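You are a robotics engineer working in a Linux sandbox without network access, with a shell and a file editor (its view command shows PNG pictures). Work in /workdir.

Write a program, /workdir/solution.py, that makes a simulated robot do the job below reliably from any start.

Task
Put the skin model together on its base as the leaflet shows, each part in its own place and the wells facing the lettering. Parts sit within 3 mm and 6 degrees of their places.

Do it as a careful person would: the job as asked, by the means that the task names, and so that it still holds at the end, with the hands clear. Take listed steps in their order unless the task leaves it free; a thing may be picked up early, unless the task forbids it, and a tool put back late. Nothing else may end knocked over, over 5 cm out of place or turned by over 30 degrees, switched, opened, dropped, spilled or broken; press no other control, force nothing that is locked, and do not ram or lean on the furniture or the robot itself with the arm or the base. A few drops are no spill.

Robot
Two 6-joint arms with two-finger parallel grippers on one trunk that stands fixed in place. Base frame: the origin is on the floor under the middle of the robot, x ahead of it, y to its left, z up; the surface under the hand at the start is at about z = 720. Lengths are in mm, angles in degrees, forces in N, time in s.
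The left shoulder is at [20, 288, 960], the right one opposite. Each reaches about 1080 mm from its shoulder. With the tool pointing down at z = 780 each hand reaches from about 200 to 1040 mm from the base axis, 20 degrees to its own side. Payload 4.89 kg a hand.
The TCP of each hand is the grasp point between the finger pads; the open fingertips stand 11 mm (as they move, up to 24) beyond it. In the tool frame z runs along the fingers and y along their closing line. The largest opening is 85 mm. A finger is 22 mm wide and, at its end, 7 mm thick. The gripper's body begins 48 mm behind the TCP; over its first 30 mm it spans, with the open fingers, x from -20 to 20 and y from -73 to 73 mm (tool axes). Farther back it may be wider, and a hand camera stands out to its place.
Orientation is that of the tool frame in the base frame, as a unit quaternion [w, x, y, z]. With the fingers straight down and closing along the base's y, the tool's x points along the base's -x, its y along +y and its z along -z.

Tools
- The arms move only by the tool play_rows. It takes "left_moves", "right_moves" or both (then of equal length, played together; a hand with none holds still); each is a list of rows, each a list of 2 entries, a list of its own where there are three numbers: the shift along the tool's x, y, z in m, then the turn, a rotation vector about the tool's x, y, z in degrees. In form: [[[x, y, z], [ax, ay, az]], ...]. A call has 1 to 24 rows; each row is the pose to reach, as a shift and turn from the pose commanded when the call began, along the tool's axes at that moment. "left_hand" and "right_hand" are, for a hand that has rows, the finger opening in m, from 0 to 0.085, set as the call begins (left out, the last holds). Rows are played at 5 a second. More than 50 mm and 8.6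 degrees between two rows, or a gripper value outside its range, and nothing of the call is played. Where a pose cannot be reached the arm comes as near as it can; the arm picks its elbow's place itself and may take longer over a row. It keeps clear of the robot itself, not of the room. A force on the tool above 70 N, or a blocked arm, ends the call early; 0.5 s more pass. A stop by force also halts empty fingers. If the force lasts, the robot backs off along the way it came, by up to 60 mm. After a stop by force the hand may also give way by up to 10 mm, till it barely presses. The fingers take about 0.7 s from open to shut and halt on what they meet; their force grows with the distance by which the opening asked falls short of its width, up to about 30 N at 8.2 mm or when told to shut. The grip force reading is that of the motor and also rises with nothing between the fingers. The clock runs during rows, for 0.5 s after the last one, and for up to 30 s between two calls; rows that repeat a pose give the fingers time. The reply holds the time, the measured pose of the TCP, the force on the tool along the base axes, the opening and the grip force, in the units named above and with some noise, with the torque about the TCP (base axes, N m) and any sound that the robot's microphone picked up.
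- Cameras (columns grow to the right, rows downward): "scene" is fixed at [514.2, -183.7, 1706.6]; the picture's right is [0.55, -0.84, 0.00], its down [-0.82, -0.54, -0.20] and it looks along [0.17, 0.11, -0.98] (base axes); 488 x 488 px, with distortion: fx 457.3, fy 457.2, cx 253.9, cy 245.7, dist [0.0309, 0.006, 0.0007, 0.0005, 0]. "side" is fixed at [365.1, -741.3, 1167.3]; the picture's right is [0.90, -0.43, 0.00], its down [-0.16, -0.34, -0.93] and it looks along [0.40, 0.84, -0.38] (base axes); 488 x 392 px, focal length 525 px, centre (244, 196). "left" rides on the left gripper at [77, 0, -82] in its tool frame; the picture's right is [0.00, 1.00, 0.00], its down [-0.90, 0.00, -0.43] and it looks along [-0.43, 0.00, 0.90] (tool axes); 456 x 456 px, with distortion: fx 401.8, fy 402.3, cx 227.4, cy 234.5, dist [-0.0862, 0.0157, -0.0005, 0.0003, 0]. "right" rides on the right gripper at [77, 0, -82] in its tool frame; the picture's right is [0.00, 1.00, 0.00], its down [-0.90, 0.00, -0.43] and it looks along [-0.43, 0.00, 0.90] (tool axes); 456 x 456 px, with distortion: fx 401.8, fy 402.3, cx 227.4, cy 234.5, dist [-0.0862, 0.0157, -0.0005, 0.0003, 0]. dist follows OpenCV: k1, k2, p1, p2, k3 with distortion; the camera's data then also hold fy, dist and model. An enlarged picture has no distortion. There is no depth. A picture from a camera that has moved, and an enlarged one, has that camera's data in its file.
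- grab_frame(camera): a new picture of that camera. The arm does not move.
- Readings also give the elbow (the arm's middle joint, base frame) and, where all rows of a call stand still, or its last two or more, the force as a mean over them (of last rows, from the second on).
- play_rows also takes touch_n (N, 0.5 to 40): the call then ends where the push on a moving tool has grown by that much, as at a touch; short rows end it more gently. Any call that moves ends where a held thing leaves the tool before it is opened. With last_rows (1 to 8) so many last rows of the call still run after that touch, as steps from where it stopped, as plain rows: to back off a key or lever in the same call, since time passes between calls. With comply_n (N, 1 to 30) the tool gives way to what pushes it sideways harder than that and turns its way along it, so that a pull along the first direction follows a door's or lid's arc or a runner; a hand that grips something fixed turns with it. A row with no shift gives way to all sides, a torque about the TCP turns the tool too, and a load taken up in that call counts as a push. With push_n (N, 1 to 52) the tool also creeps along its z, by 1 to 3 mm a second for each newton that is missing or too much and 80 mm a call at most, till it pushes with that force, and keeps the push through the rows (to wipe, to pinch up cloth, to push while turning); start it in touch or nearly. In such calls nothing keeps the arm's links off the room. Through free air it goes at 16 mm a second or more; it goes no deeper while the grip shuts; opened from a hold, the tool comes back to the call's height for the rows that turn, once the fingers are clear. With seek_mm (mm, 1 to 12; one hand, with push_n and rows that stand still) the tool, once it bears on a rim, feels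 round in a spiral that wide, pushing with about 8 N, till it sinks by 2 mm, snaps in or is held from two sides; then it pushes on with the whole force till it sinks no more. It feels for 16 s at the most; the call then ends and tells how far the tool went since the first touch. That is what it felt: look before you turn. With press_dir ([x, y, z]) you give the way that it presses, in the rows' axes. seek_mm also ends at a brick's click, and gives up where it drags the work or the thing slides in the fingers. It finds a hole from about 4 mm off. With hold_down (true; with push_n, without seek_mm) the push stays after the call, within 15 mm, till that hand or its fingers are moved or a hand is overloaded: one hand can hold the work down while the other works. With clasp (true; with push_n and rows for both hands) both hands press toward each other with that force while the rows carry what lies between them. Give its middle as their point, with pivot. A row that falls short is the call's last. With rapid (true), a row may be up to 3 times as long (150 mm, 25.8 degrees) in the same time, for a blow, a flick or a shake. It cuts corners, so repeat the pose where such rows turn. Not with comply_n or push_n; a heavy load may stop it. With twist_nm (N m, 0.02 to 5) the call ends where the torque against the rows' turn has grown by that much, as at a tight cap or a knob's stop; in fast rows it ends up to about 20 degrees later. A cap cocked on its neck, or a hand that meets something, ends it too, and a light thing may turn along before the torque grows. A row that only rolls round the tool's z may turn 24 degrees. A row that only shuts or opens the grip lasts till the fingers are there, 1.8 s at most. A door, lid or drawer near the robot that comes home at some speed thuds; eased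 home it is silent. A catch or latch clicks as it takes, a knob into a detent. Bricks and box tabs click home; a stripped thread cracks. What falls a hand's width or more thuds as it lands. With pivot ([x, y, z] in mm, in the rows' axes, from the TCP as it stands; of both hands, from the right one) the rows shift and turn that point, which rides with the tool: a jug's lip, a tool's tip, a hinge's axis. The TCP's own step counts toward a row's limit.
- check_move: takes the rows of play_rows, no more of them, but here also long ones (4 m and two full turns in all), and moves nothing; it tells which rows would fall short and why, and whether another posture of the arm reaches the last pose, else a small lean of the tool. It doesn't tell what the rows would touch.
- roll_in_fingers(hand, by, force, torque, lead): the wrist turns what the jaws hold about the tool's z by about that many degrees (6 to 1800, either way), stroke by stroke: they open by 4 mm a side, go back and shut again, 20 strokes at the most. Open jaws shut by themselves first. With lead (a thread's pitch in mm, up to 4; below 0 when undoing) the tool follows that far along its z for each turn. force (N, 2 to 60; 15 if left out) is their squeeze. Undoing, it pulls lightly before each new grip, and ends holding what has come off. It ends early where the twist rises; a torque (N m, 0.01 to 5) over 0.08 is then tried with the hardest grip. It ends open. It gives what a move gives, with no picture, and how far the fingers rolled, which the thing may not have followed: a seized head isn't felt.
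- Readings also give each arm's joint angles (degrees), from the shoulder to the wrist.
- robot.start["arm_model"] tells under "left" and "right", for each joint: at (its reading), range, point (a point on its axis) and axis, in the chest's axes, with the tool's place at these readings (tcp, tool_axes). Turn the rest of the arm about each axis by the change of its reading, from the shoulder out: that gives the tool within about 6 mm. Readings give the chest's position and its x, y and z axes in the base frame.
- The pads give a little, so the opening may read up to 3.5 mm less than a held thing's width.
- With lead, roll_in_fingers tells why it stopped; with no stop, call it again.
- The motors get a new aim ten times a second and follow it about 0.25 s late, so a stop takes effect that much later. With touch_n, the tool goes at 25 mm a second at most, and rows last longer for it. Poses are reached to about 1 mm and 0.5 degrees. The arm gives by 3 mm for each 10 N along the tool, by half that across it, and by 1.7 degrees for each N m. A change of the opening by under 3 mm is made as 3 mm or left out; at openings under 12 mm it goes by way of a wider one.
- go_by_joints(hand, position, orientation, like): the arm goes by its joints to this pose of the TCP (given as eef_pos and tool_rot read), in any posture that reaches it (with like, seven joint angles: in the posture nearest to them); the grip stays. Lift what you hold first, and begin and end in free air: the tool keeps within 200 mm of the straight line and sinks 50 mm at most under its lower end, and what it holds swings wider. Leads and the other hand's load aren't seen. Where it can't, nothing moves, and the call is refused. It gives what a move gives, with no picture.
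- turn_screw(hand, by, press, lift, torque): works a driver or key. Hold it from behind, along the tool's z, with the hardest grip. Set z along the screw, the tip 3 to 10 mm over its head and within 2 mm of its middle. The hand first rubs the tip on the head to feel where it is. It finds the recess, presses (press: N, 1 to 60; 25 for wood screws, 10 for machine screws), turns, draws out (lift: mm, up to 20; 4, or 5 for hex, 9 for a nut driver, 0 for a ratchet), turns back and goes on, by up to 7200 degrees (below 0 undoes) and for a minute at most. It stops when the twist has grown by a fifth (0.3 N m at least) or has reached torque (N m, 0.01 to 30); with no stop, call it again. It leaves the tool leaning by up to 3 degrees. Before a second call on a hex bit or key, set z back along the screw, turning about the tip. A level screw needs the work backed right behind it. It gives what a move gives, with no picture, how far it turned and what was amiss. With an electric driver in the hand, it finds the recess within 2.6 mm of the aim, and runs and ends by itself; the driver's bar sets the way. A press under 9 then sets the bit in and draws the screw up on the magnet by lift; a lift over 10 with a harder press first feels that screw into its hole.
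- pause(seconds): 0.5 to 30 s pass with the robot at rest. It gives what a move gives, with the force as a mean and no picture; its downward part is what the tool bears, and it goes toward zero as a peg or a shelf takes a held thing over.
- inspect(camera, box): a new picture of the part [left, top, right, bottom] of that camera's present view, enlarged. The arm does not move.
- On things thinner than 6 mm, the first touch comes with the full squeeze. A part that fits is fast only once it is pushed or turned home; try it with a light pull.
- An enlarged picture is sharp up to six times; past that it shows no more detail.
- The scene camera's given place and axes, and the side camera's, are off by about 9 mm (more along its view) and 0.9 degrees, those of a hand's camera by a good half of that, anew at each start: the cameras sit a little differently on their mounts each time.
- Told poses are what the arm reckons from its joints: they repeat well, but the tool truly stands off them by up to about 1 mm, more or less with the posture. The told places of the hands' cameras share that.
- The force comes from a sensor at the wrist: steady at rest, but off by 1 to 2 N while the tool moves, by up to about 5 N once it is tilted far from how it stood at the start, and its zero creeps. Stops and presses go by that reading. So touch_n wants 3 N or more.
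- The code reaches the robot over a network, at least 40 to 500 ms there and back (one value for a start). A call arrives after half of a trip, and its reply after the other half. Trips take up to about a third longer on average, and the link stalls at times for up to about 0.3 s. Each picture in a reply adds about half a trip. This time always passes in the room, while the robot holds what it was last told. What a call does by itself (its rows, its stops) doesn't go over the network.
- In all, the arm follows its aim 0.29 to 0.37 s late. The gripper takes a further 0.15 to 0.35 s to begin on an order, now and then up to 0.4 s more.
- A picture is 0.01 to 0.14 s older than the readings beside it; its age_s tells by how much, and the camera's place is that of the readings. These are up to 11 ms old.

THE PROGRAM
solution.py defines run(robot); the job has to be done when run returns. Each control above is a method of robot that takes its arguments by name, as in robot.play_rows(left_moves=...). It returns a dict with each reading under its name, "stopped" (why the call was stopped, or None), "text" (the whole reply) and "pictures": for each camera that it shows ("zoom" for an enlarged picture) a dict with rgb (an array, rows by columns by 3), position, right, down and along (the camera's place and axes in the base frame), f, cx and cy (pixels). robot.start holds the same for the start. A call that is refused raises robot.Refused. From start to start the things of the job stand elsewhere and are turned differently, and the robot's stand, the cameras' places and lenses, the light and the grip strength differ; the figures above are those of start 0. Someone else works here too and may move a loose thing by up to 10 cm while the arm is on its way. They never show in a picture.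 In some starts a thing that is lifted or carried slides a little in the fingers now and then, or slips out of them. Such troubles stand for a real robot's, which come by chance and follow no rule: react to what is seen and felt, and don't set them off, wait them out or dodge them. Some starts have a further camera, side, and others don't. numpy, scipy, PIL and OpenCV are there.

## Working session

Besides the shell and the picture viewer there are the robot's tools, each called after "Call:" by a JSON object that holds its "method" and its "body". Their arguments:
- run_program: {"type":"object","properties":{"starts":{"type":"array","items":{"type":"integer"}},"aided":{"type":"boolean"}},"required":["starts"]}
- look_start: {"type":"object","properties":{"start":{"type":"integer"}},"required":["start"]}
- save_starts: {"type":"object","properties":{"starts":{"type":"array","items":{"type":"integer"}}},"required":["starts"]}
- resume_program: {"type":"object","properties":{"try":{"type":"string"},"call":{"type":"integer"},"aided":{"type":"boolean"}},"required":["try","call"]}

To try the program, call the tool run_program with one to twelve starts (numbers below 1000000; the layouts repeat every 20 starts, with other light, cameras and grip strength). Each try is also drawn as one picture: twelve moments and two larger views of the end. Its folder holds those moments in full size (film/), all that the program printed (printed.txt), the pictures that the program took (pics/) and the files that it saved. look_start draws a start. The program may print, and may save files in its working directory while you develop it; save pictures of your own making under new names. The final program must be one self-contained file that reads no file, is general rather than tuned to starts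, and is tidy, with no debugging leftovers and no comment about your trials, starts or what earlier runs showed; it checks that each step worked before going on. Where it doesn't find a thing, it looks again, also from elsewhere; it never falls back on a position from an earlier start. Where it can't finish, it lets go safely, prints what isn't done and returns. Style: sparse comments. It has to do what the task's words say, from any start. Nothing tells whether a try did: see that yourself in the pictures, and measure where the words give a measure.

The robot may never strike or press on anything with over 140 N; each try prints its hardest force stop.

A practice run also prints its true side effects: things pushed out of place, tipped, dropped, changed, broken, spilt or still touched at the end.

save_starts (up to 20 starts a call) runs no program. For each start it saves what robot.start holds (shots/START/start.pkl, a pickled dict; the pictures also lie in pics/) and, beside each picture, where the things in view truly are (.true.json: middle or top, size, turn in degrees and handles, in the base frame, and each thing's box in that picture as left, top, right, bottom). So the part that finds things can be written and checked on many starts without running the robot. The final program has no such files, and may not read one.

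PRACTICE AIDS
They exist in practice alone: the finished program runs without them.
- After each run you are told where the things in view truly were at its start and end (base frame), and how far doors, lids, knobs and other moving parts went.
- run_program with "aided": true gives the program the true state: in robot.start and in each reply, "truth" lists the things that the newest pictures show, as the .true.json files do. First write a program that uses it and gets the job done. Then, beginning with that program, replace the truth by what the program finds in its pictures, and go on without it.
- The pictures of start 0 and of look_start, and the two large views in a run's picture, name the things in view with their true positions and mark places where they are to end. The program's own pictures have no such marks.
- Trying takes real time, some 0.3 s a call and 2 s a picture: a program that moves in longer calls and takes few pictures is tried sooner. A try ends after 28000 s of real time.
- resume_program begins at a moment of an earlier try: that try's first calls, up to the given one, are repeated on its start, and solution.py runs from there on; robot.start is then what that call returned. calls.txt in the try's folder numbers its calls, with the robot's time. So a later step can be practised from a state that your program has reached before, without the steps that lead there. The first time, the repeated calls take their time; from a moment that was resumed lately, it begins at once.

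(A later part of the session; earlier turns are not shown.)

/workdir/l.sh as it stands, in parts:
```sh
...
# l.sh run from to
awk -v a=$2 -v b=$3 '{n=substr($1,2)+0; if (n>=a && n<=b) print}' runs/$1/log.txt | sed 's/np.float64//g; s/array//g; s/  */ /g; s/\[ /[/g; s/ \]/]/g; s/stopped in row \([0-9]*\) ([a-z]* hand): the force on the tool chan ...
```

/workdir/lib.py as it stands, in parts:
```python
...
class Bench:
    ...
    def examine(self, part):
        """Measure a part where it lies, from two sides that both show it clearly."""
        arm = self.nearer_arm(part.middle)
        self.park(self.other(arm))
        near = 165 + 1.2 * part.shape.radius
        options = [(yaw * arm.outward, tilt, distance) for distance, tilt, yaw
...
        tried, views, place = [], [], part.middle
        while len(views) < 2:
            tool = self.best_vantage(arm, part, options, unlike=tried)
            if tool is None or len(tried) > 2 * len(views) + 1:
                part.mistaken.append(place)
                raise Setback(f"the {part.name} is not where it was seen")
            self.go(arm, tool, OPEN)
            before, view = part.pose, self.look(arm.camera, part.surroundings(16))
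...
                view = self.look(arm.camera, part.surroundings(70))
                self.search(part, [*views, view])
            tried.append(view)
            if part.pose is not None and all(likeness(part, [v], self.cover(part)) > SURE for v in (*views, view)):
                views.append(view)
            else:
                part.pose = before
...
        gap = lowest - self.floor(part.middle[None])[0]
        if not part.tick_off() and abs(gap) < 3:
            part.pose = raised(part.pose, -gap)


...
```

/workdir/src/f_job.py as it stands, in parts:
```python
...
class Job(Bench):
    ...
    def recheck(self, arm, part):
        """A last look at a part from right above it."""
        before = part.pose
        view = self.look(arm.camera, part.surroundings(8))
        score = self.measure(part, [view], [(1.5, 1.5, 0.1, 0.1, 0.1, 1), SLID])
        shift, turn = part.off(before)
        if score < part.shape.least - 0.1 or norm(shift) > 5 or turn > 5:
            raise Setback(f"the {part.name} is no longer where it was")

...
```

Call:
{"method": "run_program", "body": {"starts": [94,95,96,97,98,99,80,92], "aided": true}}

```text
start 94: the program ran to its end; ended at 823 s after 363 calls; force stops 0; side effects: none; picture: runs/023_start94/film.png
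truly, at the start (base frame, mm): fat layer middle [817.0, 288.0, 741.0], turned 1.0 degrees; dermis layer middle [870.0, 10.0, 746.0], turned -90.0 degrees; epidermis layer middle [851.0, 197.0, 734.0], turned -178.0 degrees; model artery middle [750.0, 340.0, 742.0], turned -90.0 degrees; model vein middle [750.0, -60.0, 742.0], turned -90.0 degrees; hair follicle middle [660.0, 365.0, 762.0], turned -90.0 degrees; sweat gland middle [683.0, 14.0, 751.0], turned 63.0 degrees; nerve ending middle [671.0, 444.0, 740.0], turned 142.0 degrees; hair follicle middle [660.0, -85.0, 762.0], turned -90.0 degrees; yellow toner plug middle [642.0, -184.0, 726.0], turned 90.0 degrees; purple toner plug middle [642.0, -227.0, 726.0], turned 90.0 degrees; yellow toner plug middle [702.0, -206.0, 726.0], turned 90.0 degrees; red toner plug middle [642.0, -269.0, 726.0], turned 90.0 degrees; purple toner plug middle [702.0, -248.0, 726.0], turned 90.0 degrees; orange toner plug middle [642.0, -312.0, 726.0], turned 90.0 degrees; red toner plug middle [702.0, -290.0, 726.0], turned 90.0 degrees
truly, at the end (base frame, mm): fat layer middle [705.0, 140.0, 763.0], turned -90.0 degrees; dermis layer middle [705.0, 140.0, 794.0], turned -90.0 degrees; epidermis layer middle [705.0, 140.0, 818.0], turned -90.0 degrees; model artery middle [705.0, 156.0, 776.0], turned -90.0 degrees; model vein middle [705.0, 125.0, 776.0], turned -90.0 degrees; hair follicle middle [682.0, 182.0, 822.0], turned -135.0 degrees; sweat gland middle [682.0, 154.0, 811.0], turned 41.0 degrees; nerve ending middle [682.0, 127.0, 808.0], turned 82.0 degrees; hair follicle middle [682.0, 98.0, 822.0], turned -78.0 degrees; green toner plug middle [642.0, -397.0, 726.0], turned 90.0 degrees; blue toner plug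 middle [642.0, -354.0, 726.0], turned 90.0 degrees; orange toner plug middle [642.0, -312.0, 726.0], turned 90.0 degrees; purple face towel middle [700.0, 576.0, 743.0], its own corners [[628.0, 654.0, 728.0], [622.0, 497.0, 739.0], [764.0, 505.0, 753.0], [716.0, 632.0, 763.0]], 29% lying open; green toner plug middle [702.0, -418.0, 726.0], turned 90.0 degrees; white towel dish middle [700.0, 575.0, 740.0], turned -90.0 degrees; red toner plug middle [642.0, -269.0, 726.0], turned 90.0 degrees
The skin model is put together.

start 95: the program ran to its end; ended at 951 s after 482 calls; force stops 0; side effects: none; picture: runs/023_start95/film.png
truly, at the start (base frame, mm): fat layer middle [848.0, 234.0, 741.0], turned -79.0 degrees; dermis layer middle [884.0, -130.0, 746.0], turned -95.0 degrees; epidermis layer middle [801.0, 40.0, 734.0], turned -90.0 degrees; model artery middle [750.0, 240.0, 742.0], turned -90.0 degrees; model vein middle [750.0, -160.0, 742.0], turned -90.0 degrees; hair follicle middle [660.0, 265.0, 762.0], turned -90.0 degrees; sweat gland middle [668.0, -91.0, 751.0], turned -11.0 degrees; nerve ending middle [669.0, 185.0, 748.0], turned -117.0 degrees; hair follicle middle [660.0, -185.0, 762.0], turned -90.0 degrees; yellow toner plug middle [642.0, -284.0, 726.0], turned 90.0 degrees; purple toner plug middle [642.0, -327.0, 726.0], turned 90.0 degrees; red toner plug middle [642.0, -369.0, 726.0], turned 90.0 degrees; yellow toner plug middle [702.0, -306.0, 726.0], turned 90.0 degrees; purple toner plug middle [702.0, -348.0, 726.0], turned 90.0 degrees; orange toner plug middle [642.0, -412.0, 726.0], turned 90.0 degrees; red toner plug middle [702.0, -390.0, 726.0], turned 90.0 degrees
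truly, at the end (base frame, mm): fat layer middle [705.0, 40.0, 763.0], turned -90.0 degrees; dermis layer middle [705.0, 40.0, 794.0], turned -90.0 degrees; epidermis layer middle [705.0, 40.0, 818.0], turned -90.0 degrees; model artery middle [706.0, 56.0, 776.0], turned -90.0 degrees; model vein middle [706.0, 24.0, 776.0], turned -90.0 degrees; hair follicle middle [682.0, -2.0, 822.0], turned -169.0 degrees; sweat gland middle [682.0, 54.0, 811.0], turned 38.0 degrees; nerve ending middle [682.0, 26.0, 808.0], turned -163.0 degrees; hair follicle middle [682.0, 83.0, 822.0], turned -15.0 degrees; green toner plug middle [642.0, -497.0, 726.0], turned 90.0 degrees; blue toner plug middle [642.0, -454.0, 726.0], turned 90.0 degrees; orange toner plug middle [642.0, -412.0, 726.0], turned 90.0 degrees; red toner plug middle [642.0, -369.0, 726.0], turned 90.0 degrees; purple toner plug middle [642.0, -327.0, 726.0], turned 90.0 degrees; purple face towel middle [700.0, 476.0, 743.0], its own corners [[628.0, 554.0, 728.0], [622.0, 397.0, 739.0], [764.0, 405.0, 753.0], [716.0, 532.0, 763.0]], 29% lying open; white towel dish middle [700.0, 475.0, 740.0], turned -90.0 degrees
The skin model is put together.

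start 96: the program ran to its end; ended at 1127 s after 520 calls; force stops 0; side effects: none; picture: runs/023_start96/film.png
truly, at the start (base frame, mm): fat layer middle [868.0, 261.0, 741.0], turned -115.0 degrees; dermis layer middle [880.0, -90.0, 746.0], turned -105.0 degrees; epidermis layer middle [801.0, 90.0, 734.0], turned -90.0 degrees; model artery middle [750.0, 290.0, 742.0], turned -90.0 degrees; model vein middle [750.0, -110.0, 742.0], turned -90.0 degrees; hair follicle middle [660.0, 315.0, 762.0], turned -90.0 degrees; sweat gland middle [692.0, -77.0, 751.0], turned 14.0 degrees; nerve ending middle [587.0, 162.0, 740.0], turned -177.0 degrees; hair follicle middle [660.0, -135.0, 762.0], turned -90.0 degrees; yellow toner plug middle [702.0, -256.0, 726.0], turned 90.0 degrees; yellow toner plug middle [642.0, -234.0, 726.0], turned 90.0 degrees; purple toner plug middle [702.0, -298.0, 726.0], turned 90.0 degrees; purple toner plug middle [642.0, -277.0, 726.0], turned 90.0 degrees; red toner plug middle [642.0, -319.0, 726.0], turned 90.0 degrees; red toner plug middle [702.0, -340.0, 726.0], turned 90.0 degrees; orange toner plug middle [642.0, -362.0, 726.0], turned 90.0 degrees
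truly, at the end (base frame, mm): fat layer middle [705.0, 90.0, 763.0], turned -90.0 degrees; dermis layer middle [706.0, 90.0, 794.0], turned -90.0 degrees; epidermis layer middle [705.0, 90.0, 818.0], turned -90.0 degrees; model artery middle [705.0, 106.0, 776.0], turned -90.0 degrees; model vein middle [706.0, 74.0, 776.0], turned -90.0 degrees; hair follicle middle [683.0, 132.0, 822.0], turned -150.0 degrees; sweat gland middle [683.0, 104.0, 811.0], turned -10.0 degrees; nerve ending middle [683.0, 76.0, 808.0], turned 108.0 degrees; hair follicle middle [682.0, 48.0, 822.0], turned 139.0 degrees; green toner plug middle [642.0, -447.0, 726.0], turned 90.0 degrees; blue toner plug middle [642.0, -404.0, 726.0], turned 90.0 degrees; orange toner plug middle [642.0, -362.0, 726.0], turned 90.0 degrees; red toner plug middle [642.0, -319.0, 726.0], turned 90.0 degrees; purple face towel middle [700.0, 526.0, 743.0], its own corners [[628.0, 604.0, 728.0], [622.0, 447.0, 739.0], [764.0, 455.0, 753.0], [716.0, 582.0, 763.0]], 29% lying open; white towel dish middle [700.0, 525.0, 740.0], turned -90.0 degrees; green toner plug middle [702.0, -468.0, 726.0], turned 90.0 degrees
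The skin model is put together.

start 97: the program ran to its end; ended at 1133 s after 553 calls; force stops 0; side effects: none; picture: runs/023_start97/film.png
truly, at the start (base frame, mm): fat layer middle [894.0, -8.0, 741.0], turned 94.0 degrees; dermis layer middle [870.0, -190.0, 746.0], turned -90.0 degrees; epidermis layer middle [801.0, -60.0, 734.0], turned -90.0 degrees; model artery middle [750.0, 140.0, 742.0], turned -90.0 degrees; model vein middle [750.0, -260.0, 742.0], turned -90.0 degrees; hair follicle middle [660.0, 165.0, 762.0], turned -90.0 degrees; sweat gland middle [690.0, -349.0, 743.0], turned -12.0 degrees; nerve ending middle [691.0, 169.0, 748.0], turned -174.0 degrees; hair follicle middle [660.0, -285.0, 762.0], turned -90.0 degrees; yellow toner plug middle [642.0, -384.0, 726.0], turned 90.0 degrees; purple toner plug middle [642.0, -427.0, 726.0], turned 90.0 degrees; red toner plug middle [642.0, -469.0, 726.0], turned 90.0 degrees; yellow toner plug middle [702.0, -406.0, 726.0], turned 90.0 degrees; orange toner plug middle [642.0, -512.0, 726.0], turned 90.0 degrees; purple toner plug middle [702.0, -448.0, 726.0], turned 90.0 degrees; red toner plug middle [702.0, -490.0, 726.0], turned 90.0 degrees
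truly, at the end (base frame, mm): fat layer middle [705.0, -60.0, 763.0], turned -90.0 degrees; dermis layer middle [704.0, -60.0, 794.0], turned -90.0 degrees; epidermis layer middle [705.0, -61.0, 818.0], turned -90.0 degrees; model artery middle [702.0, -45.0, 776.0], turned -90.0 degrees; model vein middle [703.0, -76.0, 776.0], turned -90.0 degrees; hair follicle middle [681.0, -102.0, 822.0], turned 167.0 degrees; sweat gland middle [681.0, -46.0, 811.0], turned 157.0 degrees; nerve ending middle [681.0, -74.0, 808.0], turned 103.0 degrees; hair follicle middle [681.0, -18.0, 822.0], turned -18.0 degrees; red toner plug middle [642.0, -469.0, 726.0], turned 90.0 degrees; orange toner plug middle [642.0, -512.0, 726.0], turned 90.0 degrees; purple toner plug middle [642.0, -427.0, 726.0], turned 90.0 degrees; blue toner plug middle [642.0, -554.0, 726.0], turned 90.0 degrees; yellow toner plug middle [642.0, -384.0, 726.0], turned 90.0 degrees; green toner plug middle [642.0, -597.0, 726.0], turned 90.0 degrees; red toner plug middle [702.0, -490.0, 726.0], turned 90.0 degrees
The skin model is put together.

start 98: the program ran to its end; ended at 975 s after 521 calls; force stops 0; side effects: none; picture: runs/023_start98/film.png
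truly, at the start (base frame, mm): fat layer middle [893.0, 206.0, 741.0], turned -90.0 degrees; dermis layer middle [870.0, -90.0, 746.0], turned -90.0 degrees; epidermis layer middle [801.0, 40.0, 734.0], turned -90.0 degrees; model artery middle [750.0, 240.0, 742.0], turned -90.0 degrees; model vein middle [750.0, -160.0, 742.0], turned -90.0 degrees; hair follicle middle [660.0, 265.0, 762.0], turned -90.0 degrees; sweat gland middle [660.0, -238.0, 743.0], turned -114.0 degrees; nerve ending middle [699.0, 332.0, 740.0], turned 29.0 degrees; hair follicle middle [660.0, -185.0, 762.0], turned -90.0 degrees; purple face towel middle [700.0, 476.0, 743.0], its own corners [[628.0, 554.0, 728.0], [622.0, 397.0, 739.0], [764.0, 405.0, 753.0], [716.0, 532.0, 763.0]], 29% lying open; yellow toner plug middle [642.0, -284.0, 726.0], turned 90.0 degrees; white towel dish middle [700.0, 475.0, 740.0], turned -90.0 degrees; purple toner plug middle [642.0, -327.0, 726.0], turned 90.0 degrees; red toner plug middle [642.0, -369.0, 726.0], turned 90.0 degrees; yellow toner plug middle [702.0, -306.0, 726.0], turned 90.0 degrees; skin model base middle [705.0, 40.0, 776.0], turned -90.0 degrees
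truly, at the end (base frame, mm): fat layer middle [705.0, 40.0, 763.0], turned -90.0 degrees; dermis layer middle [705.0, 40.0, 794.0], turned -90.0 degrees; epidermis layer middle [705.0, 40.0, 818.0], turned -90.0 degrees; model artery middle [705.0, 56.0, 776.0], turned -90.0 degrees; model vein middle [706.0, 24.0, 776.0], turned 91.0 degrees; hair follicle middle [682.0, 82.0, 822.0], turned -165.0 degrees; sweat gland middle [682.0, 55.0, 811.0], turned 169.0 degrees; nerve ending middle [683.0, 26.0, 808.0], turned -31.0 degrees; hair follicle middle [682.0, -1.0, 822.0], turned -101.0 degrees; green toner plug middle [642.0, -497.0, 726.0], turned 90.0 degrees; blue toner plug middle [642.0, -454.0, 726.0], turned 90.0 degrees; orange toner plug middle [642.0, -412.0, 726.0], turned 90.0 degrees; red toner plug middle [642.0, -369.0, 726.0], turned 90.0 degrees; purple toner plug middle [642.0, -327.0, 726.0], turned 90.0 degrees; purple face towel middle [700.0, 476.0, 743.0], its own corners [[628.0, 554.0, 728.0], [622.0, 397.0, 739.0], [764.0, 405.0, 753.0], [716.0, 532.0, 763.0]], 29% lying open; white towel dish middle [700.0, 475.0, 740.0], turned -90.0 degrees
The skin model is put together.

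start 99: the program ran to its end; ended at 2320 s after 973 calls; force stops 0; side effects: none; picture: runs/023_start99/film.png
truly, at the start (base frame, mm): fat layer middle [873.0, 239.0, 741.0], turned 89.0 degrees; dermis layer middle [898.0, -3.0, 746.0], turned 93.0 degrees; epidermis layer middle [801.0, 40.0, 734.0], turned -90.0 degrees; model artery middle [750.0, 240.0, 742.0], turned -90.0 degrees; model vein middle [750.0, -160.0, 742.0], turned -90.0 degrees; hair follicle middle [660.0, 265.0, 762.0], turned -90.0 degrees; sweat gland middle [682.0, -81.0, 751.0], turned 71.0 degrees; nerve ending middle [647.0, 179.0, 748.0], turned 20.0 degrees; hair follicle middle [660.0, -185.0, 762.0], turned -90.0 degrees; purple face towel middle [700.0, 476.0, 743.0], its own corners [[628.0, 554.0, 728.0], [622.0, 397.0, 739.0], [764.0, 405.0, 753.0], [716.0, 532.0, 763.0]], 29% lying open; white towel dish middle [700.0, 475.0, 740.0], turned -90.0 degrees; purple toner plug middle [642.0, -327.0, 726.0], turned 90.0 degrees; yellow toner plug middle [642.0, -284.0, 726.0], turned 90.0 degrees; red toner plug middle [642.0, -369.0, 726.0], turned 90.0 degrees; yellow toner plug middle [702.0, -306.0, 726.0], turned 90.0 degrees; orange toner plug middle [642.0, -412.0, 726.0], turned 90.0 degrees
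truly, at the end (base frame, mm): fat layer middle [706.0, 40.0, 763.0], turned -90.0 degrees; dermis layer middle [705.0, 40.0, 794.0], turned -90.0 degrees; epidermis layer middle [706.0, 40.0, 818.0], turned -90.0 degrees; model artery middle [705.0, 56.0, 776.0], turned -90.0 degrees; model vein middle [706.0, 24.0, 776.0], turned 90.0 degrees; hair follicle middle [683.0, 83.0, 822.0], turned -135.0 degrees; sweat gland middle [683.0, 55.0, 811.0], turned 75.0 degrees; nerve ending middle [683.0, 27.0, 808.0], turned -40.0 degrees; hair follicle middle [683.0, -1.0, 822.0], turned 105.0 degrees; green toner plug middle [642.0, -497.0, 726.0], turned 90.0 degrees; blue toner plug middle [642.0, -454.0, 726.0], turned 90.0 degrees; orange toner plug middle [642.0, -412.0, 726.0], turned 90.0 degrees; red toner plug middle [642.0, -369.0, 726.0], turned 90.0 degrees; purple toner plug middle [642.0, -327.0, 726.0], turned 90.0 degrees; purple face towel middle [700.0, 476.0, 743.0], its own corners [[628.0, 554.0, 728.0], [622.0, 397.0, 739.0], [764.0, 405.0, 753.0], [716.0, 532.0, 763.0]], 29% lying open; white towel dish middle [700.0, 475.0, 740.0], turned -90.0 degrees
The skin model is put together.

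start 80: the program ran to its end; ended at 1344 s after 600 calls; force stops 0; side effects: none; picture: runs/023_start80/film.png
truly, at the start (base frame, mm): fat layer middle [870.0, 120.0, 741.0], turned -90.0 degrees; dermis layer middle [900.0, -180.0, 746.0], turned -88.0 degrees; epidermis layer middle [801.0, -10.0, 734.0], turned -90.0 degrees; model artery middle [750.0, 190.0, 742.0], turned -90.0 degrees; model vein middle [750.0, -210.0, 742.0], turned -90.0 degrees; hair follicle middle [660.0, 215.0, 762.0], turned -90.0 degrees; sweat gland middle [663.0, -299.0, 743.0], turned 109.0 degrees; nerve ending middle [653.0, 270.0, 740.0], turned -69.0 degrees; hair follicle middle [660.0, -235.0, 762.0], turned -90.0 degrees; purple toner plug middle [642.0, -377.0, 726.0], turned 90.0 degrees; yellow toner plug middle [642.0, -334.0, 726.0], turned 90.0 degrees; red toner plug middle [642.0, -419.0, 726.0], turned 90.0 degrees; orange toner plug middle [642.0, -462.0, 726.0], turned 90.0 degrees; skin model base middle [705.0, -10.0, 776.0], turned -90.0 degrees; blue toner plug middle [642.0, -504.0, 726.0], turned 90.0 degrees; yellow toner plug middle [702.0, -356.0, 726.0], turned 90.0 degrees
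truly, at the end (base frame, mm): fat layer middle [705.0, -10.0, 763.0], turned -90.0 degrees; dermis layer middle [705.0, -10.0, 794.0], turned -90.0 degrees; epidermis layer middle [778.0, 55.0, 748.0], turned -89.0 degrees; model artery middle [702.0, 6.0, 776.0], turned -90.0 degrees; model vein middle [705.0, -26.0, 776.0], turned 91.0 degrees; hair follicle middle [683.0, 32.0, 822.0], turned -165.0 degrees; sweat gland middle [683.0, 4.0, 811.0], turned 155.0 degrees; nerve ending middle [683.0, -24.0, 808.0], turned -130.0 degrees; hair follicle middle [683.0, -52.0, 822.0], turned 4.0 degrees; orange toner plug middle [642.0, -462.0, 726.0], turned 90.0 degrees; blue toner plug middle [642.0, -504.0, 726.0], turned 90.0 degrees; red toner plug middle [642.0, -419.0, 726.0], turned 90.0 degrees; green toner plug middle [642.0, -547.0, 726.0], turned 90.0 degrees; purple toner plug middle [642.0, -377.0, 726.0], turned 90.0 degrees; yellow toner plug middle [642.0, -334.0, 726.0], turned 90.0 degrees; purple face towel middle [700.0, 426.0, 743.0], its own corners [[628.0, 504.0, 728.0], [622.0, 347.0, 739.0], [764.0, 355.0, 753.0], [716.0, 482.0, 763.0]], 29% lying open
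Not in place: epidermis.

start 92: the program ran to its end; ended at 3723 s after 1380 calls; force stops 0; side effects: none; picture: runs/023_start92/film.png
truly, at the start (base frame, mm): fat layer middle [870.0, 120.0, 741.0], turned -90.0 degrees; dermis layer middle [870.0, -140.0, 746.0], turned -90.0 degrees; epidermis layer middle [801.0, -10.0, 734.0], turned -90.0 degrees; model artery middle [750.0, 190.0, 742.0], turned -90.0 degrees; model vein middle [750.0, -210.0, 742.0], turned -90.0 degrees; hair follicle middle [660.0, 215.0, 762.0], turned -90.0 degrees; sweat gland middle [660.0, -185.0, 751.0], turned -90.0 degrees; nerve ending middle [588.0, 295.0, 740.0], turned -47.0 degrees; hair follicle middle [660.0, -235.0, 762.0], turned -90.0 degrees; red toner plug middle [642.0, -419.0, 726.0], turned 90.0 degrees; purple toner plug middle [642.0, -377.0, 726.0], turned 90.0 degrees; orange toner plug middle [642.0, -462.0, 726.0], turned 90.0 degrees; yellow toner plug middle [642.0, -334.0, 726.0], turned 90.0 degrees; blue toner plug middle [642.0, -504.0, 726.0], turned 90.0 degrees; purple toner plug middle [702.0, -398.0, 726.0], turned 90.0 degrees; red toner plug middle [702.0, -440.0, 726.0], turned 90.0 degrees
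truly, at the end (base frame, mm): fat layer middle [705.0, -10.0, 763.0], turned -90.0 degrees; dermis layer middle [705.0, -9.0, 794.0], turned -90.0 degrees; epidermis layer middle [801.0, -10.0, 734.0], turned -90.0 degrees; model artery middle [706.0, 6.0, 776.0], turned 90.0 degrees; model vein middle [705.0, -26.0, 776.0], turned 90.0 degrees; hair follicle middle [682.0, 32.0, 822.0], turned -151.0 degrees; sweat gland middle [683.0, 4.0, 811.0], turned 35.0 degrees; nerve ending middle [682.0, -24.0, 808.0], turned -105.0 degrees; hair follicle middle [660.0, -235.0, 762.0], turned -90.0 degrees; orange toner plug middle [642.0, -462.0, 726.0], turned 90.0 degrees; blue toner plug middle [642.0, -504.0, 726.0], turned 90.0 degrees; red toner plug middle [642.0, -419.0, 726.0], turned 90.0 degrees; green toner plug middle [642.0, -547.0, 726.0], turned 90.0 degrees; purple toner plug middle [642.0, -377.0, 726.0], turned 90.0 degrees; yellow toner plug middle [642.0, -334.0, 726.0], turned 90.0 degrees; purple face towel middle [700.0, 426.0, 743.0], its own corners [[628.0, 504.0, 728.0], [622.0, 347.0, 739.0], [764.0, 355.0, 753.0], [716.0, 482.0, 763.0]], 29% lying open
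Not in place: right hair, epidermis.
```

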